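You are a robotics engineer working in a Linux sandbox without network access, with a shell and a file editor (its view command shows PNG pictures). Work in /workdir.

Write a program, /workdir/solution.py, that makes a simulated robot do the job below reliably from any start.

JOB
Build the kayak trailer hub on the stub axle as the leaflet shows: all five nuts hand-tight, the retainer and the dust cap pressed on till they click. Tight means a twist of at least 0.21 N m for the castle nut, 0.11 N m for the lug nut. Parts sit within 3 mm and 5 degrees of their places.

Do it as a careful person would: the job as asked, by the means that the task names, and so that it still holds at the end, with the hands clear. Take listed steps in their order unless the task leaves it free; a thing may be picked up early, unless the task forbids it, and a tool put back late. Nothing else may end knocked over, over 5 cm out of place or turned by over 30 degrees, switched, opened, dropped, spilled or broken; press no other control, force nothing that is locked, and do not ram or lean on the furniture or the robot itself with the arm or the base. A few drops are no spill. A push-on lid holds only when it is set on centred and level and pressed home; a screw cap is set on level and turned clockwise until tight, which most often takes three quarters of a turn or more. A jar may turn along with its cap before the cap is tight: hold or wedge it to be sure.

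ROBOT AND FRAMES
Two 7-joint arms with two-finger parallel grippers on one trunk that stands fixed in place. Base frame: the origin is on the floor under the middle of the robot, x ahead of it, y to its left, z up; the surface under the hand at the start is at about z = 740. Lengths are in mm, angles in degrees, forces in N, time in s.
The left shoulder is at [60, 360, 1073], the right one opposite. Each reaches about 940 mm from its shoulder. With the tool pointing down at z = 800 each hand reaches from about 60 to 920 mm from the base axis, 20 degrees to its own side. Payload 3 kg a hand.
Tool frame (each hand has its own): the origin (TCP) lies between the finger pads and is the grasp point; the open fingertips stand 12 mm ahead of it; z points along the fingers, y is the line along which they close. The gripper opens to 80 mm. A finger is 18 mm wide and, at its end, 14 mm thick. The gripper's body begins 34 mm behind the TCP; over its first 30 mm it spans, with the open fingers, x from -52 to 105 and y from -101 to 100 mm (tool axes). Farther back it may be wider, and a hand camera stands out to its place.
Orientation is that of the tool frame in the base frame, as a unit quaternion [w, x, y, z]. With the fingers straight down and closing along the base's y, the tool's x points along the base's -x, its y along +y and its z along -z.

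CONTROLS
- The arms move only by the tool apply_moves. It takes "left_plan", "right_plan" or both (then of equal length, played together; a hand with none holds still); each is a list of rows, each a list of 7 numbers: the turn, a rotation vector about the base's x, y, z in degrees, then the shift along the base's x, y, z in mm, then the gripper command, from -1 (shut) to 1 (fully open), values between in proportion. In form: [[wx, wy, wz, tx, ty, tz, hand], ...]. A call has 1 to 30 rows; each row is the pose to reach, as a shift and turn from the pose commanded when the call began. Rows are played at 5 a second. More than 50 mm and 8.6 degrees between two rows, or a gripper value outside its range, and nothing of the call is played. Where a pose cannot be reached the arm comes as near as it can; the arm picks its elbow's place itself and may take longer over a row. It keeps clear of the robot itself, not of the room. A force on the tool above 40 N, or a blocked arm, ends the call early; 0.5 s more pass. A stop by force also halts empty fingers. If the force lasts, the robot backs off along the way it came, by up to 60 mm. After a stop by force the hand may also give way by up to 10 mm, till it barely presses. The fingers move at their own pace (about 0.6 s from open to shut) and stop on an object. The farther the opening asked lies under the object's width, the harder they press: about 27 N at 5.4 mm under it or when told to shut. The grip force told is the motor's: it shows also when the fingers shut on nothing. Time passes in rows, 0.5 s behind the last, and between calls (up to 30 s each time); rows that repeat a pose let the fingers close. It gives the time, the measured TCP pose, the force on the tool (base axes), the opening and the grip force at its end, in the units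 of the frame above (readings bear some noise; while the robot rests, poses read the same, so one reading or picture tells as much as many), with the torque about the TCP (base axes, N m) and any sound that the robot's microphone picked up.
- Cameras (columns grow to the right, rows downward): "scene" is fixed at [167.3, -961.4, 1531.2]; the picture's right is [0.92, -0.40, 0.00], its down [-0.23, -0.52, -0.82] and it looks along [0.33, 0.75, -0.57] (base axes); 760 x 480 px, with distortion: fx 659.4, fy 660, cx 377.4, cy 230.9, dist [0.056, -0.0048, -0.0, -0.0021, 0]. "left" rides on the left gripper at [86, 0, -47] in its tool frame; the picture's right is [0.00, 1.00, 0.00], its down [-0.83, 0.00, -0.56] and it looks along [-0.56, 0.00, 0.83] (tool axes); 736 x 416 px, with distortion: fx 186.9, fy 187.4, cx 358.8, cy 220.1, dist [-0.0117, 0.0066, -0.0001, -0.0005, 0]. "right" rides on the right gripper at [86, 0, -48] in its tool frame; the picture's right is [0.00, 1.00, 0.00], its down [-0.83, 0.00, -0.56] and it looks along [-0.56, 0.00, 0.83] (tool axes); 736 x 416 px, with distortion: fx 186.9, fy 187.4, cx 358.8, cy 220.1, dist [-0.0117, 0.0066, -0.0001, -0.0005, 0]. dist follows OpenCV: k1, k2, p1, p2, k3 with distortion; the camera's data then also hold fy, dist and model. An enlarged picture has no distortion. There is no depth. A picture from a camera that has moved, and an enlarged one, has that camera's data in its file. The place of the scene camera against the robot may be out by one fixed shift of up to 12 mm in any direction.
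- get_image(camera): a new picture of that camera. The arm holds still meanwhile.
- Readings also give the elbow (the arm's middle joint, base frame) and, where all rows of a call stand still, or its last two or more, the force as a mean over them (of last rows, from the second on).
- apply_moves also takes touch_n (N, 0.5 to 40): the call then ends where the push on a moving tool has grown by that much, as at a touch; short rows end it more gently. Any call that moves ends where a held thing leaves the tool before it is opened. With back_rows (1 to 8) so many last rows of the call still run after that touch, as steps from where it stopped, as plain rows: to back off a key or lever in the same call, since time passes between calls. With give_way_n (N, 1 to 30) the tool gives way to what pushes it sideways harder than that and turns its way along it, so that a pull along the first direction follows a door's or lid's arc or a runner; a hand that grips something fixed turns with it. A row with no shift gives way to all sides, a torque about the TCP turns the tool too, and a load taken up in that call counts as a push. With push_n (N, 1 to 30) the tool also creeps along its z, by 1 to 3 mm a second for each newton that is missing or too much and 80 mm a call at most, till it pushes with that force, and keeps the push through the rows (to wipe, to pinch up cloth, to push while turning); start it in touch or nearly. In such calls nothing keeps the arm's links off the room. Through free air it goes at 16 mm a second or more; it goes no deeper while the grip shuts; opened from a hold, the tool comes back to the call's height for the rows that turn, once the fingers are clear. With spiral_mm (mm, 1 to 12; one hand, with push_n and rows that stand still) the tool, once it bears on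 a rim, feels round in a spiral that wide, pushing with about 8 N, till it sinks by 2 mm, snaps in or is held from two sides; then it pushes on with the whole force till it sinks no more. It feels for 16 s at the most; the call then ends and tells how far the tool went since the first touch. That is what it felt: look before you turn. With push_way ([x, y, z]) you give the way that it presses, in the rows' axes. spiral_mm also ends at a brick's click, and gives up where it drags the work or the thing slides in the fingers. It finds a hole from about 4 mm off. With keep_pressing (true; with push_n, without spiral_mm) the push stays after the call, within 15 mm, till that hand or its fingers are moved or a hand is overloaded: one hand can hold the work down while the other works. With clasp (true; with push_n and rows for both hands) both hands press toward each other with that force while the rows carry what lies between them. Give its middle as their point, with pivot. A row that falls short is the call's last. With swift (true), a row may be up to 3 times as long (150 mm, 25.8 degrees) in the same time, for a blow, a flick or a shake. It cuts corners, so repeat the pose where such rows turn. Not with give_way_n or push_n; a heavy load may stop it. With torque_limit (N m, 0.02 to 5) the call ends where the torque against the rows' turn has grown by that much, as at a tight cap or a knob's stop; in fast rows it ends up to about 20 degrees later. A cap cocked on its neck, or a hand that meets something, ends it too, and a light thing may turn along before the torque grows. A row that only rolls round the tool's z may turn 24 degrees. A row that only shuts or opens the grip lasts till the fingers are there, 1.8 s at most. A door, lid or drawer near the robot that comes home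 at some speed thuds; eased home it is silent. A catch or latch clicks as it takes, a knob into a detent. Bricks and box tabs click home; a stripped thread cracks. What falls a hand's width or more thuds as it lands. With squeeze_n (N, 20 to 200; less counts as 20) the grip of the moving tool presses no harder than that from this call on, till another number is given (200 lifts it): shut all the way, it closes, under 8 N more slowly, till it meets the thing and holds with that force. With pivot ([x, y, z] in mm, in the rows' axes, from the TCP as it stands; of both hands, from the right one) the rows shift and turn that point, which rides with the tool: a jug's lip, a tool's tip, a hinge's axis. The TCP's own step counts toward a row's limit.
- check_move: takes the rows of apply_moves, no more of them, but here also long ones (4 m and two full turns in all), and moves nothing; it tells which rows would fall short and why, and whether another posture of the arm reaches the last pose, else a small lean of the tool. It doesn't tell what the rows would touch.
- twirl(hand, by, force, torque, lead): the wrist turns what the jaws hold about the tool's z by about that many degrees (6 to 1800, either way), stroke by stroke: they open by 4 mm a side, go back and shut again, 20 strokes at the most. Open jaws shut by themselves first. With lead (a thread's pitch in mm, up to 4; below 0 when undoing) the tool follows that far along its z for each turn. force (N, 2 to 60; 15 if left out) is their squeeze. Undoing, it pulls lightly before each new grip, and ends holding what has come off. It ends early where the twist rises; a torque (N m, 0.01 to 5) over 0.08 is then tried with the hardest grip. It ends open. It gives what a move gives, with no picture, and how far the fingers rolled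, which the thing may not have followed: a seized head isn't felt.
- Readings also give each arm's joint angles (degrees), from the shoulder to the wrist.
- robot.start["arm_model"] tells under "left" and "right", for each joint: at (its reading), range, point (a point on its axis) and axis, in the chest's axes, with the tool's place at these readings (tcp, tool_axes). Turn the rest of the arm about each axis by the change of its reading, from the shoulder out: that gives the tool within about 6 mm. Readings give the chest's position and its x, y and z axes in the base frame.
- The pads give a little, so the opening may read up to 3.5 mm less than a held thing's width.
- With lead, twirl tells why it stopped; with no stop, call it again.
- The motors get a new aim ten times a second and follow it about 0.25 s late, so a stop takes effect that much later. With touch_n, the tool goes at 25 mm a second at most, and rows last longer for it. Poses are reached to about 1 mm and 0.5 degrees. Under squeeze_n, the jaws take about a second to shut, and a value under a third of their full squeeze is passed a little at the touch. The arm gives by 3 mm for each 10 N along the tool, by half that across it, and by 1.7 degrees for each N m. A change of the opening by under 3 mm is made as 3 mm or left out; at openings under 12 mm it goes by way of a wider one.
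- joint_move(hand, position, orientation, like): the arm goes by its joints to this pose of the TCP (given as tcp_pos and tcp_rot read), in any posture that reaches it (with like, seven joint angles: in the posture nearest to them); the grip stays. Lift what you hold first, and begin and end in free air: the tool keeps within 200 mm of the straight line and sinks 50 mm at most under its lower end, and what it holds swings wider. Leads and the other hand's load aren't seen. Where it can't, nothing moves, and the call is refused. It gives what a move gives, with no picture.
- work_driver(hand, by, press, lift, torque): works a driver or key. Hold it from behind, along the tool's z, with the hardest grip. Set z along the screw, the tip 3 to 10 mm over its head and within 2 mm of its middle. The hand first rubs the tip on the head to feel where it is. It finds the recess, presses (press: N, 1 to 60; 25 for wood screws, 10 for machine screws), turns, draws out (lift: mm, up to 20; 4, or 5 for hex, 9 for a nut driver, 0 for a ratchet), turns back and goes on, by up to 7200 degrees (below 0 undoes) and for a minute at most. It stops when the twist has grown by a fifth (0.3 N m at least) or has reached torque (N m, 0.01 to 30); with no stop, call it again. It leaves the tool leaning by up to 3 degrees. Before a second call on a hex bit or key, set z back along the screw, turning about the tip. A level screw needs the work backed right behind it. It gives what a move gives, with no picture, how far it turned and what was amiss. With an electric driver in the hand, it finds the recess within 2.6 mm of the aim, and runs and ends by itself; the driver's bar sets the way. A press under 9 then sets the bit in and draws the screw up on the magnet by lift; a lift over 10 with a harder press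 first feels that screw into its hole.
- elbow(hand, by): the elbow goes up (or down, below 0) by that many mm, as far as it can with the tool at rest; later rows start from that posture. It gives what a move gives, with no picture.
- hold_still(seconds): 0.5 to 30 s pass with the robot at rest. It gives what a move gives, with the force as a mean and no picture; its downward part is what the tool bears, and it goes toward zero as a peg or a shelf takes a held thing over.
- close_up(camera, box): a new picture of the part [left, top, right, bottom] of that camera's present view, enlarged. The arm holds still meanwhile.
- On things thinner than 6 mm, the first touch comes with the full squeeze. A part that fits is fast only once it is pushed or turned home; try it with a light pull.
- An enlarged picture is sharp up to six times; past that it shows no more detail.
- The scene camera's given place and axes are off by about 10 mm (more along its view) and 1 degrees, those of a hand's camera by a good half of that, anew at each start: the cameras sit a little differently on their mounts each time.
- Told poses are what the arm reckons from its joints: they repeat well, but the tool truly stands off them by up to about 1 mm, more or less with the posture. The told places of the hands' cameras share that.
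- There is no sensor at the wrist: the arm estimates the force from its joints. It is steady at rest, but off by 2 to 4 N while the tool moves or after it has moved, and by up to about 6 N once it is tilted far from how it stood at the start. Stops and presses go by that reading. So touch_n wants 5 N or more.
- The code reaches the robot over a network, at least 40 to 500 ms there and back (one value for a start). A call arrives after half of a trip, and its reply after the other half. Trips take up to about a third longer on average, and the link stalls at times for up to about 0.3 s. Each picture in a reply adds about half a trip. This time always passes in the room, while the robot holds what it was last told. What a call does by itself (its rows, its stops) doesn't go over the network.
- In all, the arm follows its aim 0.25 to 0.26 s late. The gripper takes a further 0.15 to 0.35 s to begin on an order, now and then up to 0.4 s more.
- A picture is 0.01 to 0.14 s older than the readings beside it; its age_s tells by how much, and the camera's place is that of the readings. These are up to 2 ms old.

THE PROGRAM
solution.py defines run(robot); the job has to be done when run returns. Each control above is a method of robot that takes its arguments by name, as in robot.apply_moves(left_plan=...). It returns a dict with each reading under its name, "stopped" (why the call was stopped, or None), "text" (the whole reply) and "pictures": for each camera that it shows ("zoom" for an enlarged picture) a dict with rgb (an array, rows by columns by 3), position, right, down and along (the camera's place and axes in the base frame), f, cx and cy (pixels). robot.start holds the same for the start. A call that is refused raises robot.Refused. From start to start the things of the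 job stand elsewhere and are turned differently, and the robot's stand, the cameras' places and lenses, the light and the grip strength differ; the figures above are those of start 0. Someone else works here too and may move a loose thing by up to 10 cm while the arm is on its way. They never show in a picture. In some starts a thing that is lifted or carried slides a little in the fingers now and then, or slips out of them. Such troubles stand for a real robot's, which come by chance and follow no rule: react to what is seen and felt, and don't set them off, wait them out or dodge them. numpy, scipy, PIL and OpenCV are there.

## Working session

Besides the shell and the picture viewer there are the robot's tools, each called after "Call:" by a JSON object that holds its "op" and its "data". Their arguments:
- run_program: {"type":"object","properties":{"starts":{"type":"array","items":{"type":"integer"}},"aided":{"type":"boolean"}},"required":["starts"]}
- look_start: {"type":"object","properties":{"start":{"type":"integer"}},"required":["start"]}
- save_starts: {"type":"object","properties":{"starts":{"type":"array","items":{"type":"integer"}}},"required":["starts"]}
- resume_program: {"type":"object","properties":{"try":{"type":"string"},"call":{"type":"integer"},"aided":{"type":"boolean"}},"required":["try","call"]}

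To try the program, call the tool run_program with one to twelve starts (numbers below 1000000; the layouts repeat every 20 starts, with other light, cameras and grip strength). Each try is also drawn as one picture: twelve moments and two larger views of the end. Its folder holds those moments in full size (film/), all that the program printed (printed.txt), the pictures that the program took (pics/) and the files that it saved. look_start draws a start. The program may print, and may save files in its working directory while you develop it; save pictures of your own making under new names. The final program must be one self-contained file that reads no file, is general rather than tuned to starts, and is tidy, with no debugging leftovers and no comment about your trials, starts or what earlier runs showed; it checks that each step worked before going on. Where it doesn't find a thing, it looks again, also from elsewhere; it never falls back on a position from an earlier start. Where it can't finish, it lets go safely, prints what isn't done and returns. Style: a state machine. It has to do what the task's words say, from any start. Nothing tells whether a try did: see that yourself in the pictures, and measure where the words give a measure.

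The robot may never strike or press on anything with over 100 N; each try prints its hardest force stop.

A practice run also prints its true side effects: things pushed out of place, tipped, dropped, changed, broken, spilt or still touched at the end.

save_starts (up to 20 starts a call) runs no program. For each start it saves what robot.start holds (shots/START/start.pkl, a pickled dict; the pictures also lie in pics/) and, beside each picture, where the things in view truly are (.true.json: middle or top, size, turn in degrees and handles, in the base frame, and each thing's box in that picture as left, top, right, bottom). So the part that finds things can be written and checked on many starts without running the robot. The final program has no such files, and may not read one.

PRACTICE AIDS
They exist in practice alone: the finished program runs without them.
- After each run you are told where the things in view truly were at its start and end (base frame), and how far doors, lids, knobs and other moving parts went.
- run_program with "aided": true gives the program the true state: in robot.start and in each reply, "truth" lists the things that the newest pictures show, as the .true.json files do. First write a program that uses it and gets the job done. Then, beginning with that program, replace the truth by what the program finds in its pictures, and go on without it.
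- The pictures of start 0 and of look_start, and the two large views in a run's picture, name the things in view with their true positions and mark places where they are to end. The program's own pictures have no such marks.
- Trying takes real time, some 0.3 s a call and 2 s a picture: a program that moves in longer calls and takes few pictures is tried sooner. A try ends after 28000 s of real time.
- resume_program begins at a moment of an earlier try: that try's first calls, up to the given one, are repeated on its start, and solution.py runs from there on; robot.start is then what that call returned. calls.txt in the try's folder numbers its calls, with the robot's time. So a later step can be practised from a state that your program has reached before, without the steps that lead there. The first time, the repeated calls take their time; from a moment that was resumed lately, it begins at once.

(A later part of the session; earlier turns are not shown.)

```bash
cd /workdir; cat src/h_skills.py
```

```text
# ---------------------------------------------------------------- what the arms do

VIEW_HEIGHT = 1080.0
OVER_AXLE = TABLE + 190.0
PITCH = 1.5
SQUEEZE = 5.5
TO_AND_FRO = (6, 12, 6, 0, -6, -12, -6, 0)
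NUDGES = [np.zeros(3)] + [np.array([*at, 0.0]) for at in spots(1.2, 6, 0) + spots(2.2, 6, 30)]


@dataclass
class Load:
    """A part in the fingers; `held` is its frame in the tool's axes."""
    item: Item
    held: Frame
    width: float


class Bench:
    """The two arms at the table."""

    def __init__(self, robot):
        readings = {}
        self.arms = [Arm(robot, side, readings) for side in ("left", "right")]
        self.table = Table()

    # ---- getting about

    def sideways(self, y):
        """Keep a place for the hand off the wall beside the table."""
        axles = self.table.find(AXLE)
        return float(np.clip(y, axles[0].frame.pos[1] - 480, axles[0].frame.pos[1] + 480) if axles else min(y, 280))

    @staticmethod
    def safe_heights(arm, path, relief, floor, over):
        """The heights along a path that keep hand and load that far over the table, and over the things on it."""
        load = arm.load
        body = [HAND, finger_skin(load.width if load else arm.gap)]
        body = np.concatenate(body + [load.held.outward(load.item.kind.skin)] if load else body)
        swept = [frame_of(pose).outward(body) for pose in path]
        return path[:, 2] - [min(relief.headroom(points, 20) - over, points[:, 2].min() - TABLE - floor) for points in swept]

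    def travel(self, arm, goal):
        """Take the hand to a pose, high over all that is on the way."""
        height = self.safe_heights(arm, np.linspace(arm.pose, goal, 24), self.table.relief(), 110, 22).max()
        arm.go(*(at_height(pose, max(pose[2], height)) for pose in (arm.pose, goal)), goal)
        arm.pose[:3] = arm.reading("tcp_pos")

    def carry(self, arm, goal):
        """Take a load to a pose: low, and over bare table where that can be, so that a fall would do no harm."""
        load, way = arm.load, goal - arm.pose
        relief = self.table.relief([load.item])
        from_edge = cv2.distanceTransform(self.table.top.astype(np.uint8), cv2.DIST_L2, 5) * CELL

        def route(bend):
            count = max((apart(goal, arm.pose) + 1.5 * abs(bend)) / 28, np.linalg.norm(way[3:]) / 7)
            share = np.linspace(0, 1, 3 + int(count))[:, None]
            path = arm.pose + share * way
            path[:, :3] += bend * np.sin(np.pi * share) * heading(bearing_of(way) + 90)
            path[:, 2] = ndimage.maximum_filter1d(self.safe_heights(arm, path, relief, 22, 12), 3)
            path[[0, -1], 2] = np.maximum(path[[0, -1], 2], [arm.pose[2], goal[2]])
            return path

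        def risk(pose):
            part = (frame_of(pose) @ load.held).outward(load.item.kind.skin)
            return (part[:, 2].min() - TABLE + 80 * np.isfinite(relief.headroom(part, 6))
                    + 2 * max(0.0, 90 - from_edge[cells_of(pose)]) + 10 * abs(pose[1] - self.sideways(pose[1]))
                    + 20 * min(arm.strain(pose), 30))

        arm.go(*min(map(route, (0, 50, -50, 100, -100, 150, -150)), key=lambda path: sum(map(risk, path))), goal)
        arm.pose[:3] = arm.reading("tcp_pos")

    def park(self, arm):
        place = pose_at([570, self.sideways(arm.sign * 520), VIEW_HEIGHT])
        if np.abs(arm.pose - place).max() > 30:
            arm.go(at_height(arm.pose, max(arm.pose[2], OVER_AXLE + 30)))
            self.travel(arm, place)
        if arm.is_contorted() and not arm.load:
            arm.untwist()

    def use(self, arm):
        """Give one arm the table."""
        for each in self.arms:
            if each is not arm or arm.is_contorted():
                self.park(each)
        return arm

    def withdraw(self, arm):
        """After a setback: take stock of the grip and lift the hand clear."""
        arm.settle()
        arm.sync()
        if arm.load and not arm.holds():
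            self.table.forget(arm.load.item)
            arm.load = None
        if not arm.load:
            if arm.gap < arm.reading("finger_gap") - 2:
                arm.set_gap(min(FULL_GAP, float(arm.reading("finger_gap")) + OPENING))
            arm.go(at_height(arm.pose, max(arm.pose[2], OVER_AXLE)), speed=100)

    # ---- looking

    def viewpoints(self, again=False):
        """Places for the hand cameras, as (x, y, lean); `again` gives ones in between."""
        rows = ((475, 18), (595, 12), (670, 5)) if again else ((420, 20), (535, 15), (650, 10))
        axles = self.table.find(AXLE)
        middle = axles[0].frame.pos[1] if axles else 0.0
        columns = ((1, 245, -245, middle + 430, middle - 430) if again else
                   (110, -110, max(380, middle + 290), min(-380, middle - 290)))
        return [(x, self.sideways(y), lean) for y in columns for x, lean in rows]

    def view_from(self, x, y, lean):
        arm = self.use(self.arms[int(y < 0)])
        arm.set_gap(FULL_GAP)
        camera = frame_of(pose_at([0, 0, 0], 0, lean)) @ arm.mount
        poses = [pose_at(np.array([x - back, y, VIEW_HEIGHT]) - camera.pos, 0, lean) for back in (0, 30, 60, 90)]
        self.travel(arm, next((pose for pose in poses if np.isfinite(arm.strain(pose))), poses[-1]))
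        return arm

    def calibrate(self, arm):
        for x, y, lean in ((430, 240, 25), (480, 130, 20), (535, 280, 15)):
            self.view_from(x, arm.sign * y, lean)
            if arm.calibrate() > 0.3:
                return
        raise Setback(f"the {arm.side} camera does not show the fingers clearly")

    def gauge(self, arm):
        """Find the axle in an arm's own reckoning, from two sides."""
        item = self.table.find(AXLE)[0]
        axle = item.frame
        over = at_height(pose_at(axle.pos, arm.azimuth(axle.pos)), OVER_AXLE)
        if arm.strain(shifted(over, 30 * heading(over[3]))) > 1.8:
            return
        self.use(arm)
        eyes, tips = [], []
        for side in (-1, 1):
            self.travel(arm, turned(over, 55 * side))
            view = arm.look(axle.outward(131 * UP), 22)
            match = fit(view, AXLE_TIP, [axle], (7, 7, 0), [3, 3, 0.05, 0.01, 0.01, 0.01])
            if match.score < 0.3:
                return
            eyes.append(view.camera.pos)
            tips.append(match.frame.outward(AXLE_TOP * UP))
        arm.axle = item.frame = Frame(crossing(eyes, tips) - AXLE_TOP * UP, axle.rot)

    def in_hand(self, arm):
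        """See how the part lies in the fingers now."""
        load, kind = arm.load, arm.load.item.kind
        gap = float(arm.reading("finger_gap"))
        if not arm.holds():
            raise Setback(f"the {kind.name} is not in the fingers as it should be")
        view = arm.look((arm.tool() @ load.held).outward(kind.height * (0.85 if kind is HUB else 0.5) * UP),
                        1.2 * max(kind.radius, kind.height / 2) + 6)
        guesses = [view.tool @ Frame(np.zeros(3), turn("y", swing)) @ load.held for swing in (0, -10, 10)]
        if load.item.lying:
            guesses += [spun(guesses[0], kind.middle(guesses[0]), spin) for spin in (-30, -15, 15, 30)]
        match = fit(view, kind, guesses, (3, 3, 7), [2, 2, 2, 3, 3, 3 if kind.period else 0.3], [(Fingers(gap), view.tool)])
        if match.score < 0.3:
            raise Setback(f"the {kind.name} is not seen in the fingers")
        load.held = view.tool.inverse() @ match.frame

    def seat_of(self, arm, item):
        """Where a part belongs, in an arm's own reckoning."""
        hubs = self.table.find(HUB, loose=False)
        seat = Frame(arm.axle.pos + item.kind.seat * UP, turn("z", (hubs[0].frame if hubs else arm.axle).yaw))
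        return seat if item.stud is None else seat @ Frame(np.array([*STUDS[item.stud], 0.0]))

    def over_seat(self, arm, item):
        """The pose over a seat with the fingers between the studs or, at a stud, beside the hub's boss."""
        seat = self.seat_of(arm, item)
        pose = pose_at([*seat.pos[:2], OVER_AXLE], seat.yaw)
        if item.stud is None:
            return turned(pose, wrap(seat.yaw - arm.azimuth(pose), 90) - seat.yaw + arm.azimuth(pose))
        return arm.wound(turned(pose, bearing_of(STUDS[item.stud])), 180)

    def screens(self, *apart_from):
        return [(item.kind, item.frame) for item in self.table.items if not item.loose and item not in apart_from]

    def sight_hub(self, arm):
        """Follow the hub, which spins freely on the axle, by its bare studs."""
        hub, lugs = self.table.find(HUB, loose=False)[0], self.table.find(LUG, loose=False)
        seat = self.seat_of(arm, hub)
        studs = Shape([stud for k, stud in enumerate(HUB.solids[1:]) if all(lug.stud != k for lug in lugs)])
        view = arm.look(seat.outward(BOSS_TOP * UP), 52)
        guesses = [spun(seat, seat.pos, spin) for spin in np.arange(-44, 45, 1.5)]
        screens = self.screens(hub) + [(Shape(HUB.solids[:1]), seat)]
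        match = fit(view, studs, guesses, (1, 1, 0), [0.5, 0.5, 0.5, 0.01, 0.01, 3], screens, tries=2)
        if match.score < 0.3:
            raise Setback("the studs of the hub are not seen")
        hub.frame = Frame(seat.pos, match.frame.rot)
        return match.frame

    def inspect(self, arm, item):
        """Look at a part on its seat, if need be from two sides. Returns how far it stands above the
        seat, or None if it is not there."""
        kind, hubs = item.kind, self.table.find(HUB, loose=False)
        for side in (0, 50):
            over = self.over_seat(arm, item)
            self.travel(arm, turned(over, -side * np.sign(arm.winding(over))))
            if hubs and kind not in (HUB, LUG, CAP):
                self.sight_hub(arm)
            seat = self.seat_of(arm, item)
            middle = Frame(seat.pos + kind.play / 2 * UP, seat.rot)
            view = arm.look(middle.outward(kind.height * (0.8 if kind is HUB else 0.5) * UP),
                            1.1 * max(kind.radius, kind.height / 2) + 6 + kind.play / 4)
            turns = ([turn("z", yaw) for yaw in np.arange(-kind.period / 2, kind.period / 2, 7.5)] if kind.period else
                     [np.eye(3)] + [turn("zyz", [-way, 8, way]) for way in range(0, 360, 60)])
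            guesses = [spun(middle @ Frame(np.zeros(3), rot), arm.axle.pos, spin)
                       for spin in (range(-9, 10, 3) if kind is LUG else (0,)) for rot in turns]
            match = fit(view, kind, guesses, (1, 1, kind.play / 2 + 2), [0.5, 0.5, 3, 4, 4, 8], self.screens(item), tries=5)
            spin = wrap(bearing_of(match.frame.pos - arm.axle.pos) - bearing_of(seat.pos - arm.axle.pos))
            if match.score > 0.4 and abs(apart(match.frame.pos, arm.axle.pos) - apart(seat.pos, arm.axle.pos)) < 2.5:
                item.frame = match.frame
                if kind is LUG:
                    hubs[0].frame = spun(hubs[0].frame, hubs[0].frame.pos, spin)
                return match.frame.pos[2] - seat.pos[2]
        return None

    # ---- handling

    def pick(self, errand):
        """Take hold of a part and lift it. Returns False if it lies otherwise than was planned for."""
        arm, item, kind = self.use(errand.arm), errand.item, errand.item.kind
        grip = item.frame.inverse() @ frame_of(errand.grasp)
        arm.set_gap(errand.width + OPENING)
        self.travel(arm, raised(errand.grasp, HOVER))
        spins = (0, -12, 12, 180) if item.lying else (0, -15, 15, 30) if kind.period else (0,)
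        guesses = [spun(item.frame, item.middle, spin) for spin in spins]
        view = arm.look(item.middle + (30 if kind is HUB else 0) * UP, 1.2 * max(kind.radius, kind.height / 2) + 14)
        match = resting_fit(view, kind, guesses, 9)
        if match.score < (0.36 if kind is LUG else 0.45):
            self.table.forget(item)
            raise Setback(f"the {kind.name} is no longer where it was")
        item.frame = match.frame
        grasp = pose_of(item.frame @ grip, errand.grasp[3])
        if abs(grasp[3] - errand.grasp[3]) > 20 or not self.table.relief([item]).grade(grasp, arm.gap):
            return False
        top = item.frame.outward(kind.skin)[:, 2].max()
        arm.go(at_height(grasp, top + tip_drop(grasp[4]) + 4), speed=120)
        if arm.feel(grasp, 8):
            if arm.pose[2] > grasp[2] + 2.5:
                raise Setback(f"the fingers met something beside the {kind.name}")
            arm.go(raised(arm.pose, 0.6))
        arm.settle()
        held = arm.tool().inverse() @ item.frame
        held.pos[1] -= kind.middle(held)[1]
        arm.load = Load(item, held, errand.width)
        arm.set_gap(errand.width - SQUEEZE)
        if not arm.holds():
            raise Setback(f"the fingers did not close on the {kind.name}")
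        arm.go(raised(arm.pose, 22), speed=80)
        self.in_hand(arm)
        return True

    def let_go(self, arm):
        arm.set_gap(arm.load.width + OPENING - 2)
        arm.load = None

    def put_down(self, arm, put):
        item = arm.load.item
        spot = item.kind.middle(frame_of(put) @ arm.load.held)
        self.carry(arm, raised(put, 25))
        self.in_hand(arm)
        put = put_pose(item.kind, arm.load.held, spot, *put[3:5])
        arm.go(raised(put, 8), speed=100)
        arm.feel(put, 6)
        item.frame, item.hemmed = laid_down(item, arm.load.held, arm.pose).frame, False
        self.let_go(arm)
        arm.go(shifted(arm.pose, -25 * frame_of(arm.pose).axis + 15 * UP), speed=100)

    def carrying(self, arm, point, yaw):
        """The pose that has the held part upright with its underside at a point."""
        held = arm.load.held
        lean = float(np.degrees(np.arctan2(held.axis[0], -held.axis[2])))
        pose = pose_at(point, yaw, lean if abs(lean) > 2.5 else 0.0)
        return shifted(pose, -frame_of(pose).rot @ held.pos)

    def set_on(self, arm):
        """Set the held part on its seat, or as near to it as the fingers get, and let go."""
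        item, kind = arm.load.item, arm.load.item.kind
        yaw = self.over_seat(arm, item)[3]
        if kind is HUB:
            yaw += wrap(arm.axle.yaw - (frame_of(pose_at([0, 0, 0], yaw)) @ arm.load.held).yaw, 90)
        entry = arm.axle.pos[2] + (AXLE_TOP if item.stud is None else HUB.seat + STUD_TOP)
        self.carry(arm, self.carrying(arm, [*self.seat_of(arm, item).pos[:2], entry + 35], yaw))
        seat = self.seat_of(arm, item)
        if item.stud is not None:
            seat.pos[:2] = self.sight_hub(arm).outward(np.array([*STUDS[item.stud], 0.0]))[:2]
        self.in_hand(arm)
        above = self.carrying(arm, [*seat.pos[:2], entry + 3], yaw)
        arm.go(above, speed=100)
        arm.trim(above)
        if kind in (SEAL, INNER, OUTER, WASHER):
            self.lower_ring(arm, above)
        else:
            self.lower_to_touch(arm, above, entry + 3 - seat.pos[2])
        if not arm.holds():
            raise Setback(f"the {kind.name} has left the fingers")
        item.loose, item.frame = False, seat
        self.let_go(arm)
        arm.go(at_height(arm.pose, OVER_AXLE), speed=100)

    def lower_ring(self, arm, above):
        """Take a ring down the axle till the palm is near its tip, or the fingertips near the hub."""
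        lowest = HUB.seat + BOSS_TOP + 0.8 + tip_drop(above[4]) if self.table.find(HUB, loose=False) else AXLE_TOP - 29.5
        for nudge in NUDGES:
            goal = shifted(at_height(above, arm.axle.pos[2] + lowest), nudge)
            if self.work_down(arm, goal, 6):
                arm.settle()
                return arm.trim(at_height(goal, max(goal[2], arm.reading("tcp_pos")[2])))
            arm.go(raised(arm.pose, 5), speed=60)
        raise Setback(f"the {arm.load.item.kind.name} does not go onto the axle")

    def lower_to_touch(self, arm, above, depth):
        kind = arm.load.item.kind
        for nudge in NUDGES:
            goal = shifted(raised(above, -depth - 4), nudge)
            if kind is HUB:
                self.work_down(arm, goal, 12)
            else:
                arm.feel(goal, 6)
            if arm.reading("tcp_pos")[2] < above[2] - depth + kind.play:
                return
            arm.go(raised(arm.pose, 6), speed=60)
        raise Setback(f"the {kind.name} does not go onto its seat")

    @staticmethod
    def work_down(arm, goal, force):
        """Lower the load; where it binds, twist it to and fro under a light push. Returns whether it got there."""
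        reached = np.inf
        while arm.feel(goal, force):
            if arm.pose[2] > reached - 1:
                return False
            reached = arm.pose[2]
            pushed = at_height(goal, max(goal[2], reached - 2 - force / 3))
            if arm.play([turned(pushed, angle) for angle in TO_AND_FRO]):
                raise Setback(f"the {arm.side} arm was stopped on the axle")
        return True

    # ---- fastening

    def press(self, arm, item, top, gap, force):
        """Press on a part with the fingertips till it clicks or the force is reached; twist one that only binds."""
        over = self.over_seat(arm, item)
        arm.set_gap(gap)
        start = at_height(over, item.frame.pos[2] + top + FINGERTIP + 7)
        arm.go(over, start, speed=100)
        idle = arm.reading("wrist_force")[2]
        arm.feel(raised(start, -item.kind.play - 10), 6)
        touch, heard = arm.pose, len(arm.sounds)
        way = -UP - 0.2 * heading(arm.azimuth(start))
        for _ in range(20):
            missing = force - (arm.reading("wrist_force")[2] - idle)
            if missing < 1.5 or len(arm.sounds) > heard or arm.play([shifted(arm.pose, min(3, missing / 3) * way)] * 3):
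                break
        if item.kind not in CLICKING:
            arm.play([turned(arm.pose, angle) for angle in TO_AND_FRO * 2])
        arm.move(touch, speed=60)
        arm.go(over, speed=100)

    def screw(self, arm, item):
        """Run a nut down stroke by stroke till it is tight."""
        kind, centre = item.kind, self.over_seat(arm, item)
        sweep, open_gap, twist = (60, 28.0, 0.3) if kind is LUG else (120, 42.0, 0.38)
        lowest = self.seat_of(arm, item).pos[2] + kind.tips + FINGERTIP
        height = max(lowest, item.frame.pos[2] + kind.tips + FINGERTIP)
        start = turned(at_height(centre, height), sweep / 2 - (centre[3] + sweep / 2 - item.frame.yaw - 90) % 60)
        arm.set_gap(open_gap + 4)
        arm.go(at_height(start, OVER_AXLE), raised(start, kind.height + 4), speed=120)
        if arm.feel(start, 8):
            raise Setback(f"the fingers met something beside the {kind.name}")
        arm.settle()
        arm.trim(start)
        arm.set_gap(0.0)
        flats = kind.width
        for _ in range(int(((height - lowest) / PITCH + 2.5) * 360 / sweep)):
            flats = min(flats, float(arm.reading("finger_gap")))
            if not -2 < arm.reading("finger_gap") - kind.width < 3.5:
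                raise Setback(f"the fingers did not close on the {kind.name}")
            height = max(lowest, height - PITCH * (arm.pose[3] - centre[3] + sweep / 2) / 360)
            end = turned(at_height(centre, height - 1.0), -sweep / 2)
            ahead = arm.rolls(arm.pose, end) if height > lowest + 1.2 else []
            if not ahead and self.tighten(arm, end, twist, flats):
                arm.set_gap(open_gap + 4)
                arm.go(at_height(arm.pose, OVER_AXLE), speed=100)
                return
            end = end if ahead else arm.pose
            back = [end, *arm.rolls(end, turned(at_height(centre, height), end[3] - centre[3] + sweep))]
            if arm.play(ahead + back + back[-1:] * 2, [0.0] * len(ahead) + [open_gap] * len(back) + [0.0] * 2):
                raise Setback(f"the hand was stopped at the {kind.name}")
        raise Setback(f"the {kind.name} does not get tight")

    def tighten(self, arm, end, twist, flats):
        """One stroke in small steps. Returns whether the nut is tight: it holds out against the
        twist three times in a row, or it stands still and forces the jaws apart."""
        stops = 0
        while stops or arm.pose[3] > end[3] + 1:
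            goal = turned(end, max(-10.0 if stops else 0.0, arm.pose[3] - end[3] - 20))
            stopped = arm.play([*np.linspace(arm.pose, goal, 4)[1:], goal], torque_limit=twist)
            if stopped and "torque" not in stopped:
                raise Setback(f"the hand was stopped at the nut: {stopped}")
            stops = stops + 1 if stopped else 0
            if stops == 3 or arm.reading("finger_gap") > flats + 0.6:
                return True
        return False
```

```bash
cd /workdir; cat src/a_head.py src/b_shapes.py src/c_vision.py
```

```text
"""Builds the kayak trailer hub on its stub axle, in the order of the leaflet.

Lengths are in mm, angles in degrees, forces in N and twists in N m. A tool pose is
[x, y, z, yaw, lean, roll]: all angles zero is fingers down with the camera towards the robot,
and a positive lean raises the camera.
"""
from dataclasses import dataclass, field
from enum import Enum, auto

import cv2
import numpy as np
from scipy import ndimage
from scipy.spatial.transform import Rotation

TABLE = 740.0
UP = np.array([0.0, 0.0, 1.0])
FINGERS_DOWN = np.diag([-1.0, 1.0, -1.0])
FULL_GAP = 80.0
FINGERTIP = 12.0


class Setback(Exception):
    """A step did not work out; the state machine decides how to go on."""


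# ---------------------------------------------------------------- geometry

def turn(axes, angles):
    return Rotation.from_euler(axes, angles, degrees=True).as_matrix()


def heading(angle):
    return np.array([np.cos(np.radians(angle)), np.sin(np.radians(angle)), 0.0])


def bearing_of(vector):
    return float(np.degrees(np.arctan2(vector[1], vector[0])))


def wrap(angle, period=360.0):
    return (angle + period / 2) % period - period / 2


def unit(vectors):
    return vectors / np.maximum(np.linalg.norm(vectors, axis=-1, keepdims=True), 1e-9)


def apart(a, b):
    """Distance between two places as seen from above."""
    return float(np.hypot(a[0] - b[0], a[1] - b[1]))


@dataclass
class Frame:
    """A rigid placement: where an origin is and how its axes stand."""
    pos: np.ndarray
    rot: np.ndarray = field(default_factory=lambda: np.eye(3))

    def __matmul__(self, other):
        return Frame(self.pos + self.rot @ other.pos, self.rot @ other.rot)

    def inverse(self):
        return Frame(-self.rot.T @ self.pos, self.rot.T)

    def outward(self, points):
        return points @ self.rot.T + self.pos

    def inward(self, points):
        return (points - self.pos) @ self.rot

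    @property
    def axis(self):
        return self.rot[:, 2]

    @property
    def tilt(self):
        return float(np.degrees(np.arccos(np.clip(self.rot[2, 2], -1, 1))))

    @property
    def yaw(self):
        return bearing_of(self.rot[:, 0])


def upright(place, height, yaw=0.0):
    return Frame(np.array([place[0], place[1], height], float), turn("z", yaw))


def spun(frame, about, angle):
    """A frame turned about the plumb line through a point."""
    return Frame(about, turn("z", angle)) @ Frame(frame.pos - about, frame.rot)


def crossing(eyes, points):
    """Where the lines of sight from several eyes through several points meet."""
    across = [np.eye(3) - np.outer(ray, ray) for ray in unit(np.subtract(points, eyes))]
    return np.linalg.solve(sum(across), sum(a @ point for a, point in zip(across, points)))


def pose_at(point, yaw=0.0, lean=0.0, roll=0.0):
    return np.array([*point, yaw, lean, roll], float)


def frame_of(pose):
    return Frame(np.array(pose[:3], float), turn("ZYX", pose[3:]) @ FINGERS_DOWN)


def pose_of(frame, yaw_near):
    yaw, lean, roll = Rotation.from_matrix(frame.rot @ FINGERS_DOWN).as_euler("ZYX", degrees=True)
    return pose_at(frame.pos, yaw_near + wrap(yaw - yaw_near), lean, roll)


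def raised(pose, by):
    return pose + [0, 0, by, 0, 0, 0]


def at_height(pose, height):
    return raised(pose, height - pose[2])


def shifted(pose, by):
    return pose + [*by, 0, 0, 0]


def turned(pose, by):
    return pose + [0, 0, 0, by, 0, 0]


# ---------------------------------------------------------------- shapes of the parts

def ring(z, r, angles):
    return np.stack([r * np.cos(angles), r * np.sin(angles), np.full(len(angles), z)], -1)


class Solid:
    """A turned or faceted body. Profiles are (height, radius) pairs from bottom to top; a
    faceted body's radius is taken over its corners, one of which lies at the angle `phase`."""

    def __init__(self, outer, inner=(), sides=0, phase=0.0, at=(0.0, 0.0), soft=()):
        self.outer = np.array(outer, float)
        self.inner = np.array(inner, float).reshape(-1, 2)
        self.sides, self.phase = sides, np.radians(phase)
        self.at = np.array([*at, 0.0])
        self.soft = soft

    def contains(self, points, inset=0.3):
        x, y, z = np.moveaxis(points - self.at, -1, 0)
        radius = reach = np.hypot(x, y)
        if self.sides:
            half = np.pi / self.sides
            reach = radius * np.cos((np.arctan2(y, x) - self.phase) % (2 * half) - half) / np.cos(half)
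        inside = (z > self.outer[0, 0] + inset) & (z < self.outer[-1, 0] - inset)
        inside &= reach < np.interp(z, *self.outer.T) - inset
        if len(self.inner):
            inside &= (radius > np.interp(z, *self.inner.T) + inset) | (z > self.inner[-1, 0] + inset)
        return inside

    def skin(self):
        angles = self.phase + np.linspace(0, 2 * np.pi, self.sides or 24, endpoint=False)
        return np.concatenate([ring(z, r, angles) for z, r in self.outer]) + self.at

    def edges(self, eye, spacing):
        """Points on the creases and outlines as seen from `eye`, with the edges' directions."""
        def line(a, b):
            count = int(round(np.linalg.norm(b - a) / spacing))
            share = (np.arange(count)[:, None] + 0.5) / max(count, 1)
            return a + share * (b - a), np.tile(unit(b - a), (count, 1))

        def circle(z, r):
            angles = np.linspace(0, 2 * np.pi, max(8, int(2 * np.pi * r / spacing)), endpoint=False)
            return ring(z, r, angles), ring(0, 1, angles + np.pi / 2)

        pieces = [circle(z, r) for z, r in self.inner]
        creases = [(z, r) for z, r in self.outer if z not in self.soft]
        corners = self.phase + np.linspace(0, 2 * np.pi, self.sides + 1)
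        for z, r in creases:
            rim = ring(z, r, corners)
            pieces += [line(a, b) for a, b in zip(rim, rim[1:])] if self.sides else [circle(z, r)]
        ex, ey, ez = eye - self.at
        for (z0, r0), (z1, r1) in zip(self.outer, self.outer[1:]):
            angles = corners[:-1]
            if not self.sides:
                graze = (r0 + (r1 - r0) / max(z1 - z0, 1e-3) * (ez - z0)) / max(np.hypot(ex, ey), 1e-3)
                if abs(graze) >= 1:
                    continue
                angles = np.arctan2(ey, ex) + np.array([-1, 1]) * np.arccos(graze)
            pieces += [line(a, b) for a, b in zip(ring(z0, r0, angles), ring(z1, r1, angles))]
        points, directions = map(np.concatenate, zip(*pieces))
        return points + self.at, directions


class Dome(Solid):
    """Half an ellipsoid on a base at the height `foot`."""

    def __init__(self, foot, radius, rise):
        super().__init__([(foot + rise * np.sin(a), radius * np.cos(a)) for a in np.linspace(0, 1.5, 8)])
        self.centre, self.scale = foot * UP, np.array([radius, radius, rise])

    def edges(self, eye, spacing):
        sight = (eye - self.centre) / self.scale
        first = unit(np.cross(sight, [0.01, 0.02, 1.0]))
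        second = unit(np.cross(sight, first))
        angles = np.linspace(0, 2 * np.pi, int(2 * np.pi * self.scale[0] / spacing), endpoint=False)[:, None]
        outline = np.cos(angles) * first + np.sin(angles) * second + sight / (sight @ sight)
        along = np.cos(angles) * second - np.sin(angles) * first
        upper = outline[:, 2] > 0
        return self.centre + outline[upper] * self.scale, unit(along[upper] * self.scale)


class Shape:
    """A part made of solids. Its origin is the middle of its underside when it is mounted."""

    def __init__(self, solids, period=0.0):
        self.solids, self.period = solids, period
        self.height = max(s.outer[-1, 0] for s in solids)
        self.radius = max(s.outer[:, 1].max() + np.hypot(*s.at[:2]) for s in solids)
        self.skin = np.concatenate([s.skin() for s in solids])

    def contains(self, points):
        return np.any([solid.contains(points) for solid in self.solids], axis=0)

    def lowest(self, frame):
        return frame.outward(self.skin)[:, 2].min()

    def middle(self, frame):
        return frame.outward(self.height / 2 * UP)

    def resting(self, place, tilt=0.0, yaw=0.0, floor=TABLE):
        """The frame of the shape when it rests on a floor with its middle over a place."""
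        rot = turn("ZY", [yaw, tilt])
        frame = Frame(np.array([place[0], place[1], 0.0]) - rot[:, 2] * self.height / 2, rot)
        return Frame(frame.pos + (floor - self.lowest(frame)) * UP, rot)

    def edges(self, frame, eye, spacing, screens=()):
        """The edges that show from `eye`; `screens` are (body, frame) pairs that may hide some."""
        local = frame.inward(eye)
        points, directions = map(np.concatenate, zip(*[s.edges(local, spacing) for s in self.solids]))
        steps = np.cumsum(np.linspace(0.8, 4.0, 30))[None, :, None]
        sight = points[:, None] + unit(local - points)[:, None] * steps
        hidden = self.contains(sight).any(1)
        for body, place in screens:
            hidden |= body.contains((place.inverse() @ frame).outward(sight)).any(1)
        return points[~hidden], directions[~hidden]


class Kind(Shape):
    """A part of the kit. `seat` is the height of its underside over the table when it is home,
    and `play` how much higher it may stand when it has only been set on. `width` is what the
    fingers close on, and `tips` how far over its underside the fingertips go."""

    def __init__(self, name, solids, seat=0.0, play=0.0, width=0.0, tips=0.0, period=0.0):
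        super().__init__(solids, period)
        self.name, self.seat, self.play, self.width, self.tips = name, seat, play, width, tips


class Fingers:
    """The two fingers as a screen in front of a held part, in the tool frame."""

    def __init__(self, gap):
        self.gap = gap

    def contains(self, points):
        x, y, z = np.moveaxis(points, -1, 0)
        out = np.abs(y) - self.gap / 2
        inner, outer = np.interp(z, [-22, -7], [9, -1.5]), np.interp(z, [-22, -5], [27, 16])
        return (np.abs(x) < 10.5) & (z < FINGERTIP + 1) & (out > inner) & (out < outer)


def spots(radius, count, first):
    return [tuple(radius * heading(first + 360.0 * k / count)[:2]) for k in range(count)]


AXLE_TOP = 138.0
FLANGE = 71.0
BOSS_TOP = 87.0
STUD_TOP = 93.0
STUDS = spots(50.8, 4, 45)
STAND_TOP = 17.5
LUG_CORNERS = 22.0

SEAL = Kind("grease seal", [Solid([(0, 24.5), (8, 24.5)], [(0, 16.2), (7.99, 16.2), (8, 20.6)])],
            seat=32, play=8, width=49, tips=1.5)
INNER = Kind("inner bearing", [Solid([(0, 23.1), (2.6, 23.1), (15, 19.6)], [(0, 13.8), (1, 12.9), (14, 12.9), (15, 13.8)])],
             seat=40, play=62, width=46, tips=1.0)
HUB = Kind("hub", [Solid([(0, 29), (63, 29), (63.01, 64.2), (70, 64.2), (FLANGE, 63.1), (71.01, 29), (BOSS_TOP, 28.6)],
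                         [(64.4, 16.9), (86, 24.4), (BOSS_TOP, 25.4)], soft=(63,))]
           + [Solid([(FLANGE, 6), (91.7, 6), (STUD_TOP, 4.9)], at=at, soft=(FLANGE, 91.7)) for at in STUDS],
           seat=30.5, play=10, width=59, tips=FLANGE + 1.5, period=90)
OUTER = Kind("outer bearing", [Solid([(0, 19.6), (12.4, 23.1), (15, 23.1)], [(0, 13.8), (1, 12.9), (14, 12.9), (15, 13.8)])],
             seat=95, play=14, width=46, tips=10.5)
WASHER = Kind("washer", [Solid([(0, 20), (4, 20)], [(0, 10.4), (4, 10.4)])], seat=110, play=10, width=40, tips=-1.5)
CASTLE = Kind("castle nut", [Solid([(0, 17.3), (14, 17.3)], [(0, 10.3), (14, 10.3)], sides=6, phase=30)],
              seat=114, play=12, width=30, tips=6.5, period=60)
RETAINER = Kind("retainer", [Solid([(0, 20.5), (12, 20.5)], [(0, 10.5), (12, 10.5)])], seat=122, play=4, width=41, tips=2.5)
LUG = Kind("lug nut", [Solid([(0, 10.97), (24, 10.97)], [(0, 6.3), (22, 6.3)], sides=6, phase=30), Dome(24, 9.4, 6.3)],
           seat=102.3, play=12, width=19, tips=10, period=60)
CAP = Kind("dust cap", [Solid([(0, 23.8), (6, 24.2), (6.01, 27.15), (7.4, 27.15), (8, 24.6), (26.1, 24.6), (30.5, 22.5),
                               (32.4, 14), (33, 4)], soft=(6, 6.01, 26.1, 32.4, 33))], seat=112, play=3.5, width=49.5, tips=13)
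LEAFLET = (SEAL, INNER, HUB, OUTER, WASHER, CASTLE, RETAINER, LUG, LUG, LUG, LUG, CAP)
NUTS, CLICKING = (CASTLE, LUG), (RETAINER, CAP)

AXLE = Kind("stub axle", [Solid([(8, 22), (30, 22), (30.01, 16), (38.8, 16), (40, 14.9), (40.01, 12.5), (107, 12.5),
                                 (109, 10.6), (109.01, 10), (135.5, 10), (AXLE_TOP, 8)], soft=(8, 40.01, 109.01)),
                          Solid([(0, 77.8), (7.5, 77.8)], sides=4, phase=45)]
            + [Solid([(8, 9.8), (14, 9.8)], sides=6, at=at) for at in spots(56.6, 4, 45)], period=90)
AXLE_TIP = Shape([Solid([(124, 10), (135.5, 10), (AXLE_TOP, 8)], soft=(124,))])
STAND = Kind("washer stand", [Solid([(0, 46), (8, 46)]), Solid([(8, 14), (24, 14)])])


# ---------------------------------------------------------------- fitting shapes to pictures

@dataclass
class Match:
    frame: Frame
    score: float


class View:
    """An undistorted picture together with the place of the camera that took it."""

    def __init__(self, picture, camera):
        self.camera = camera
        self.f = picture["f"]
        self.centre = np.array([picture["cx"], picture["cy"]])
        self.rgb = np.asarray(picture["rgb"])
        self.size = np.array(self.rgb.shape[1::-1])
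        self.image = cv2.GaussianBlur(np.sqrt((self.rgb + 4.0) / 259).astype(np.float32), (0, 0), 0.8)
        self.fields = {}

    def project(self, points):
        local = self.camera.inward(points)
        return self.f * local[..., :2] / np.maximum(local[..., 2:], 1.0) + self.centre

    def pixel_size(self, point):
        return max(self.camera.inward(point)[2], 20.0) / self.f

    def shows(self, pixels, margin=3):
        return np.all((pixels > margin) & (pixels < self.size - 1 - margin), axis=-1)

    def normals(self, points, directions):
        along = unit(self.project(points + 0.05 * directions) - self.project(points))
        return along[..., ::-1] * [1, -1]

    @staticmethod
    def sample(image, pixels):
        return cv2.remap(image, pixels.astype(np.float32), None, cv2.INTER_LINEAR)

    def edge_field(self, blur):
        """Per pixel, the doubled angle of the edge normal as a vector that is 1 long at clear edges."""
        if blur not in self.fields:
            image = cv2.GaussianBlur(self.image, (0, 0), blur) if blur else self.image
            gx, gy = cv2.Sobel(image, -1, 1, 0) / 8, cv2.Sobel(image, -1, 0, 1) / 8
            xx, yy, xy = (gx * gx).sum(2), (gy * gy).sum(2), (gx * gy).sum(2)
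            faint = max(3.0 * np.median(xx + yy), (0.02 / (1 + blur)) ** 2) * 2
            self.fields[blur] = np.dstack([xx - yy, 2 * xy]) / (xx + yy + faint)[..., None]
        return self.fields[blur]

    def agreement(self, points, directions, shifts, blur):
        """How well the picture's edges follow the model's, for each shift of the model."""
        nx, ny = self.normals(points, directions).T
        seen = self.sample(self.edge_field(blur), self.project(points + shifts[:, None]))
        return (seen[..., 0] * (nx * nx - ny * ny) + seen[..., 1] * 2 * nx * ny).mean(1)

    def nearest_edges(self, pixels, normals, reach):
        """Offset along each normal to the strongest edge near by, and the trust in it."""
        offsets = np.arange(-reach - 1, reach + 1.01, 0.5)
        across = pixels[:, None] + normals[:, None] * offsets[:, None]
        along = normals[:, None, ::-1] * [1, -1]
        profile = sum(self.sample(self.image, across + k * along) for k in (-1.5, 0, 1.5)) / 3
        slope = np.linalg.norm(profile[:, 2:] - profile[:, :-2], axis=2)
        before, here, after = slope[:, :-2], slope[:, 1:-1], slope[:, 2:]
        offsets = offsets[2:-2]
        merit = np.sqrt(here) * (here >= before) * (here >= after) * np.exp(-0.5 * (offsets / reach) ** 2)
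        best = np.arange(len(pixels)), merit.argmax(1)
        a, b, c = before[best], here[best], after[best]
        offset = offsets[best[1]] + 0.25 * np.clip((a - c) / np.minimum(a - 2 * b + c, -1e-9), -1, 1)
        return offset, (merit[best] > 0) * self.shows(pixels) * b ** 2 / (b ** 2 + 0.015 ** 2)


def align(views, outlines, start, slack, reaches):
    """Move a frame till its edges lie on those in the pictures. `slack` says how far it may be off:
    in mm along, and in degrees about, the base axes."""
    frame, drift = start, np.zeros(6)
    stiffness = 1 / (np.maximum(slack, 1e-3) * np.repeat([1, np.pi / 180], 3)) ** 2
    for reach in reaches:
        rows, gaps, trusts = [], [], []
        for view, (local, directions) in zip(views, outlines):
            points = frame.outward(local)
            pixels, normals = view.project(points), view.normals(points, directions @ frame.rot.T)
            offset, trust = view.nearest_edges(pixels, normals, reach)
            push = np.stack([((view.project(points + 0.01 * e) - pixels) * normals).sum(1) / 0.01
                             for e in np.eye(3)], 1)
            rows.append(np.hstack([push, np.cross(points - frame.pos, push)]))
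            gaps.append(offset)
            trusts.append(trust)
        rows, gaps, trusts = map(np.concatenate, (rows, gaps, trusts))
        step = np.zeros(6)
        for _ in range(4):
            misfit = (gaps - rows @ step) / (0.3 * reach)
            weighted = rows.T * 0.2 * trusts / (1 + misfit ** 2) ** 2
            step = np.linalg.solve(weighted @ rows + np.diag(stiffness), weighted @ gaps - stiffness * drift)
        drift += step
        frame = Frame(frame.pos + step[:3], Rotation.from_rotvec(step[3:]).as_matrix() @ frame.rot)
    return Match(frame, float(np.mean(trusts * (np.abs(gaps - rows @ step) < 1.0))) if len(gaps) else 0.0)


def lattice(spans, step):
    axes = [np.arange(-round(span / step), round(span / step) + 1) * step for span in spans]
    return np.stack(np.meshgrid(*axes, indexing="ij"), -1).reshape(-1, 3)


def fit(view, shape, guesses, spans, slack, screens=(), tries=3):
    """The best placement of a shape within `spans` (mm along the base axes) of one of the guesses."""
    pixel = view.pixel_size(guesses[0].pos)
    step = max(1.5 * pixel, min(1.0, max(spans) / 6))
    blur = int(round(0.5 * step / pixel))
    shifts = lattice(spans, step)
    eye = view.camera.pos
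    starts = []
    for guess in guesses:
        points, directions = shape.edges(guess, eye, max(2.0, shape.radius / 12), screens)
        if len(points) > 8:
            merit = view.agreement(guess.outward(points), directions @ guess.rot.T, shifts, blur)
            for _ in range(tries):
                best = merit.argmax()
                starts.append((merit[best], Frame(guess.pos + shifts[best], guess.rot)))
                merit[np.linalg.norm(shifts - shifts[best], axis=1) < 1.9 * step] = -1
    spacing = max(1.0, 2 * pixel, shape.radius / 30)
    wide = max(2.0, 1.2 * step / pixel)
    matches = [Match(guesses[0], 0.0)]
    for _, start in sorted(starts, key=lambda s: -s[0])[:tries]:
        rough = align([view], [shape.edges(start, eye, spacing, screens)], start, slack, (wide, wide, 2.5))
        outline = shape.edges(rough.frame, eye, spacing, screens)
        matches.append(align([view], [outline], rough.frame, slack, (2.5, 2, 2)))
    return max(matches, key=lambda match: match.score)
```

```bash
cd /workdir; cat src/d_arm.py src/e_room.py
```

```text
# ---------------------------------------------------------------- one arm with its camera

class FingerEdges:
    """Straight edges of the fully open fingers in the tool frame: the hand camera's own yardstick."""
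    radius = 40.0
    LINES = np.array([
        [(8.44, 14.42, 10.22), (8.59, 14.49, -5.62)], [(8.56, 9.48, 9.56), (8.68, 9.43, -5.40)],
        [(8.44, 14.42, 10.22), (8.44, 0.5, 10.22)], [(8.45, 15.87, -5.60), (10.07, 25.43, -22.43)],
        [(10.07, 25.43, -22.43), (10.18, 25.37, -29.09)], [(8.79, 8.05, -5.93), (-8.78, 7.98, -5.72)],
        [(-8.78, 7.98, -5.72), (-8.58, 0.27, -5.35)], [(-8.78, 7.98, -5.72), (-10.84, 16.39, -20.13)],
        [(10.48, 13.16, -22.59), (-11.53, 12.07, -23.15)], [(-11.53, 12.07, -23.15), (-10.15, 11.38, -29.77)]])

    def __init__(self, gap):
        lines = self.LINES + [0, gap / 2, 0]
        self.lines = np.concatenate([lines, lines * [1, -1, 1]])

    def edges(self, *_):
        share = np.linspace(0.1, 0.9, 14)[:, None, None]
        starts, runs = self.lines[:, 0], self.lines[:, 1] - self.lines[:, 0]
        return (starts + share * runs).reshape(-1, 3), np.tile(unit(runs), (len(share), 1))


class Arm:
    def __init__(self, robot, side, readings):
        self.robot, self.side, self.readings = robot, side, readings
        self.sign = 1 if side == "left" else -1
        self.shoulder = np.array([60.0, self.sign * 360.0, 1073.0])
        self.sounds, self.unreached = [], []
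        self.settle()
        self.sync()
        self.gap = FULL_GAP
        self.lens = robot.get_image(camera=side)["pictures"][side]
        self.told_mount = Frame(np.array([86.0, 0.0, -47.0]), turn("YZ", [-34.15, 90]))
        self.mount = self.told_mount
        self.axle = None
        self.load = None

    def reading(self, name):
        return np.array(self.readings[f"{self.side}_{name}"], float)

    def take_in(self, reply):
        self.readings.clear()
        self.readings.update(reply)
        if "heard" in reply:
            self.sounds.append(str(reply["heard"]))

    def azimuth(self, point):
        return bearing_of(np.subtract(point[:2], self.shoulder[:2]))

    def tool(self):
        w, x, y, z = self.reading("tcp_rot")
        return Frame(self.reading("tcp_pos"), Rotation.from_quat([x, y, z, w]).as_matrix())

    def wound(self, pose, period=360.0):
        """The same pose with the yaw that lies nearest to the middle of the last joint's range."""
        return turned(pose, wrap(self.winding(pose), period) - self.winding(pose))

    def winding(self, pose):
        return pose[3] - self.azimuth(pose) + 45.0 * self.sign

    def strain(self, pose):
        """How awkward a pose is for this arm: about 0 to 3, and infinite out of reach."""
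        axis = frame_of(pose).axis
        wrist = pose[:3] - 207.0 * axis - self.shoulder
        stretch = np.hypot(wrist @ axis, np.linalg.norm(np.cross(wrist, axis)) - 88.0)
        tried = any(apart(pose, other) < 40 and np.abs(pose - other)[3:].max() < 15 for other in self.unreached)
        if tried or not 220 < stretch < 700 or abs(self.winding(pose)) > 150:
            return np.inf
        outward, sideways, _ = axis @ turn("z", self.azimuth(pose))
        return (max(0.0, stretch - 640) / 60 + max(0.0, 400 - stretch) / 80 + max(0.0, -self.sign * pose[1]) / 200
                + abs(pose[3] - self.azimuth(pose)) / 240 + max(0.0, abs(self.winding(pose)) - 105) / 10
                + 2 * abs(sideways) + max(0.0, -outward))

    def can_follow(self, *goals):
        path, here = [], self.pose
        for goal in goals:
            path += list(np.linspace(here, goal, 2 + int(abs(goal[3] - here[3]) / 80))[1:])
            here = goal
        reply = self.robot.check_move(**{f"{self.side}_plan": self.rows(path, [self.gap] * len(path))})
        return f"{self.side} hand would fall short" not in reply

    def rows(self, poses, gaps):
        start = frame_of(self.pose)
        return [[*map(float, Rotation.from_matrix(frame_of(pose).rot @ start.rot.T).as_rotvec(degrees=True)),
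                 *map(float, pose[:3] - start.pos), float(2 * gap / FULL_GAP - 1)]
                for pose, gap in zip(poses, gaps)]

    @staticmethod
    def rolls(start, end):
        """Poses for a brisk roll about the tool's own axis."""
        return list(np.linspace(start, end, 1 + int(np.ceil(abs(end[3] - start[3]) / 21 + 0.01)))[1:])

    def play(self, poses, gaps=None, **options):
        """One call of apply_moves. Returns why it stopped, or None."""
        gaps = [self.gap] * len(poses) if gaps is None else gaps
        reply = self.robot.apply_moves(**{f"{self.side}_plan": self.rows(poses, gaps)}, **options)
        self.take_in(reply)
        self.pose, self.gap = poses[-1].copy(), gaps[-1]
        if reply["stopped"]:
            self.sync()
        return reply["stopped"]

    def move(self, *goals, speed=220.0, **options):
        """Go through the poses along straight lines, easing in and out. Returns why it stopped, or None."""
        path, here = [], self.pose
        for goal in goals:
            span = max(np.linalg.norm((goal - here)[:3]) * 5 / speed, np.linalg.norm((goal - here)[3:]) / 7.5)
            count = int(np.ceil(span + 0.01))
            pace = np.array([0.5, *[1.0] * (count - 1), 0.5] if span > 1 else [1.0])
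            path += [here + share * (goal - here) for share in np.cumsum(pace) / pace.sum()]
            here = goal
        for first in range(0, len(path), 22):
            stopped = self.play(path[first:first + 22], **options)
            if stopped:
                return stopped
            if np.linalg.norm(self.reading("tcp_pos") - self.pose[:3]) > 15:
                self.sync()
                return "it fell short"
        return None

    def go(self, *goals, **options):
        """A move through free air, which must not meet anything. It ends at rest."""
        stopped = self.move(*goals, **options)
        if stopped:
            raise Setback(f"the {self.side} arm did not get there: {stopped}")
        self.settle()

    def trim(self, goal):
        """Take out what the arm is off from a pose in free air."""
        for _ in range(3):
            off = self.reading("tcp_pos") - goal[:3]
            if np.hypot(off[0], off[1]) < 0.3 and abs(off[2]) < 0.7:
                break
            self.pose = shifted(goal, off)
            self.go(goal, speed=60)

    def feel(self, goal, force):
        """Go slowly to a pose. Returns whether the hand met something on the way."""
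        stopped = self.move(goal, speed=25, touch_n=force)
        if stopped and "as was asked" not in stopped:
            raise Setback(f"the {self.side} arm was stopped: {stopped}")
        return bool(stopped)

    def set_gap(self, gap):
        if gap != self.gap:
            self.play([self.pose] * 2, [gap] * 2)

    def holds(self):
        """Whether the fingers stand as far apart as their load is wide."""
        return abs(self.reading("finger_gap") + 1 - self.load.width) < 3

    def settle(self):
        self.take_in(self.robot.hold_still(seconds=0.5))

    def sync(self):
        """Take the measured pose as the one that later rows start from."""
        tool = self.tool()
        self.pose = pose_of(tool, self.azimuth(tool.pos) + self.sign * self.reading("joint angles")[6])

    def is_contorted(self):
        joints = self.reading("joint angles")
        return abs(joints[2]) > 45 or abs(joints[4]) > 60

    def untwist(self):
        """Get back into the plain posture with the elbow up; this needs free air all round."""
        w, x, y, z = np.roll(Rotation.from_matrix(frame_of(self.pose).rot).as_quat(), 1).tolist()
        self.robot.joint_move(hand=self.side, position=self.pose[:3].tolist(), orientation=[w, x, y, z],
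                              like=[0, 20, 0, 100, 0, 60, 0])
        self.settle()
        self.sync()

    def look(self, point, half_height):
        """An enlarged picture that spans `half_height` mm up and down from a point."""
        tool = self.tool()
        local = (tool @ self.mount).inward(np.asarray(point, float))
        size = np.array(self.lens["rgb"].shape[1::-1], float)
        scale = self.lens["f"] / max(local[2], 20.0)
        half = size / size[1] * np.clip(scale * half_height, size[1] / 12, size[1] / 2.2)
        middle = np.clip(scale * local[:2] + [self.lens["cx"], self.lens["cy"]], half, size - 1 - half)
        box = [float(v) for v in (*(middle - half), *(middle + half))]
        picture = self.robot.close_up(camera=self.side, box=box)["pictures"]["zoom"]
        axes = Rotation.from_matrix(np.array([picture[k] for k in ("right", "down", "along")]).T).as_matrix()
        tool.rot = axes @ self.told_mount.rot.T
        view = View(picture, tool @ self.mount)
        view.tool = tool
        return view

    def calibrate(self):
        """Find how the camera really sits on the hand, from pictures of the open fingers."""
        self.mount = self.told_mount
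        fingers = FingerEdges(float(self.reading("finger_gap")))
        slack = [6, 6, 6, 1.2, 1.2, 1.2]
        whole = self.look(self.tool().outward(np.array([0.0, 0.0, -11.0])), 52)
        whole.camera = self.told_mount
        guesses = [Frame(depth * self.told_mount.axis) for depth in (0, -20, 20)]
        rough = fit(whole, fingers, guesses, (15, 15, 15), slack, tries=8)
        self.mount = rough.frame.inverse() @ self.told_mount
        views = [self.look(self.tool().outward(np.array([0.0, y, -11.0])), 27) for y in (-50, 50)]
        for view in views:
            view.camera = self.told_mount
        fine = align(views, [fingers.edges()] * 2, rough.frame, slack, (6, 4, 3, 2, 2))
        self.mount = fine.frame.inverse() @ self.told_mount
        return fine.score


# ---------------------------------------------------------------- room for the hand

CELL = 2.0
GROUND = np.stack(np.meshgrid(np.arange(200, 960, CELL), np.arange(-720, 720, CELL), [TABLE + 4],
                              indexing="ij"), -1)[:, :, 0]


def disc(radius):
    return cv2.getStructuringElement(cv2.MORPH_ELLIPSE, (2 * round(radius / CELL) + 1,) * 2)


def cells_of(points):
    """Row and column of the map cells under points."""
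    cells = np.round((np.asarray(points)[..., :2] - GROUND[0, 0, :2]) / CELL).astype(int)
    return tuple(np.moveaxis(np.clip(cells, 0, np.array(GROUND.shape[:2]) - 1), -1, 0))


def footprint(points):
    mask = np.zeros(GROUND.shape[:2], np.uint8)
    rows, columns = cells_of(points)
    return cv2.fillConvexPoly(mask, cv2.convexHull(np.stack([columns, rows], -1).astype(np.int32)), 1) > 0


def box_skin(xs, ys, zs, step):
    """Points over the surface of a box."""
    axes = [np.linspace(a, b, int(np.ceil(abs(b - a) / step)) + 1) for a, b in (xs, ys, zs)]
    grid = np.stack(np.meshgrid(*axes, indexing="ij"), -1)
    outside = np.ones(grid.shape[:3], bool)
    outside[1:-1, 1:-1, 1:-1] = False
    return grid[outside]


HAND = np.concatenate([box_skin((-18, 18), (-96, 96), (-34, -55), 9), box_skin((-25, 25), (-103, 103), (-55, -100), 15),
                       box_skin((0, 93), (-23, 23), (-42, -55), 9), box_skin((-53, 0), (-23, 23), (-48, -55), 9),
                       box_skin((-53, 106), (-23, 23), (-56, -100), 15),
                       box_skin((-50, 50), (-50, 50), (-110, -260), 20)])
FINGER = np.concatenate([box_skin((-9, 9), (0, 14.5), (FINGERTIP, -6), 4), box_skin((-10, 10), (4, 20), (-7, -14), 5),
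                         box_skin((-10, 10), (9, 26), (-15, -33), 6)])


def finger_skin(gap):
    return np.concatenate([(FINGER + [0, gap / 2, 0]) * [1, side, 1] for side in (1, -1)])


def tip_drop(lean):
    """How far the lowest corner of a fingertip is under the TCP."""
    return FINGERTIP * np.cos(np.radians(lean)) + 9.0 * abs(np.sin(np.radians(lean)))


class Relief:
    """The heights over the table of everything that the hand has to keep clear of."""
    GRADES = ((2, 6), (6, 12), (12, 20))

    def __init__(self, scenery, things):
        self.heights = scenery.copy()
        for shape, frame in things:
            for solid in shape.solids:
                rings = frame.outward(solid.skin()).reshape(len(solid.outer), -1, 3)
                for band in map(np.concatenate, zip(rings, rings[1:])):
                    covered = footprint(band)
                    self.heights[covered] = np.maximum(self.heights[covered], band[:, 2].max() - TABLE)
        self.widened = {margin: cv2.dilate(self.heights, disc(margin)) for margin in np.unique(self.GRADES)}

    def headroom(self, points, margin):
        """The least height of some points over the things within a margin round them."""
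        tops = self.widened[margin][cells_of(points)]
        return np.min(points[:, 2] - TABLE - tops, initial=np.inf, where=tops > 0)

    def grade(self, pose, gap):
        """How well the hand fits in at a pose, from 0 (not at all) to 3 (easily)."""
        tool = frame_of(pose)
        fingers, hand = tool.outward(finger_skin(gap)), tool.outward(HAND)
        if hand[:, 2].min() < TABLE + 5:
            return 0
        return sum(self.headroom(fingers, near) > 2 + near / 3 and self.headroom(hand, far) > 2 + far / 2
                   for near, far in self.GRADES)
```

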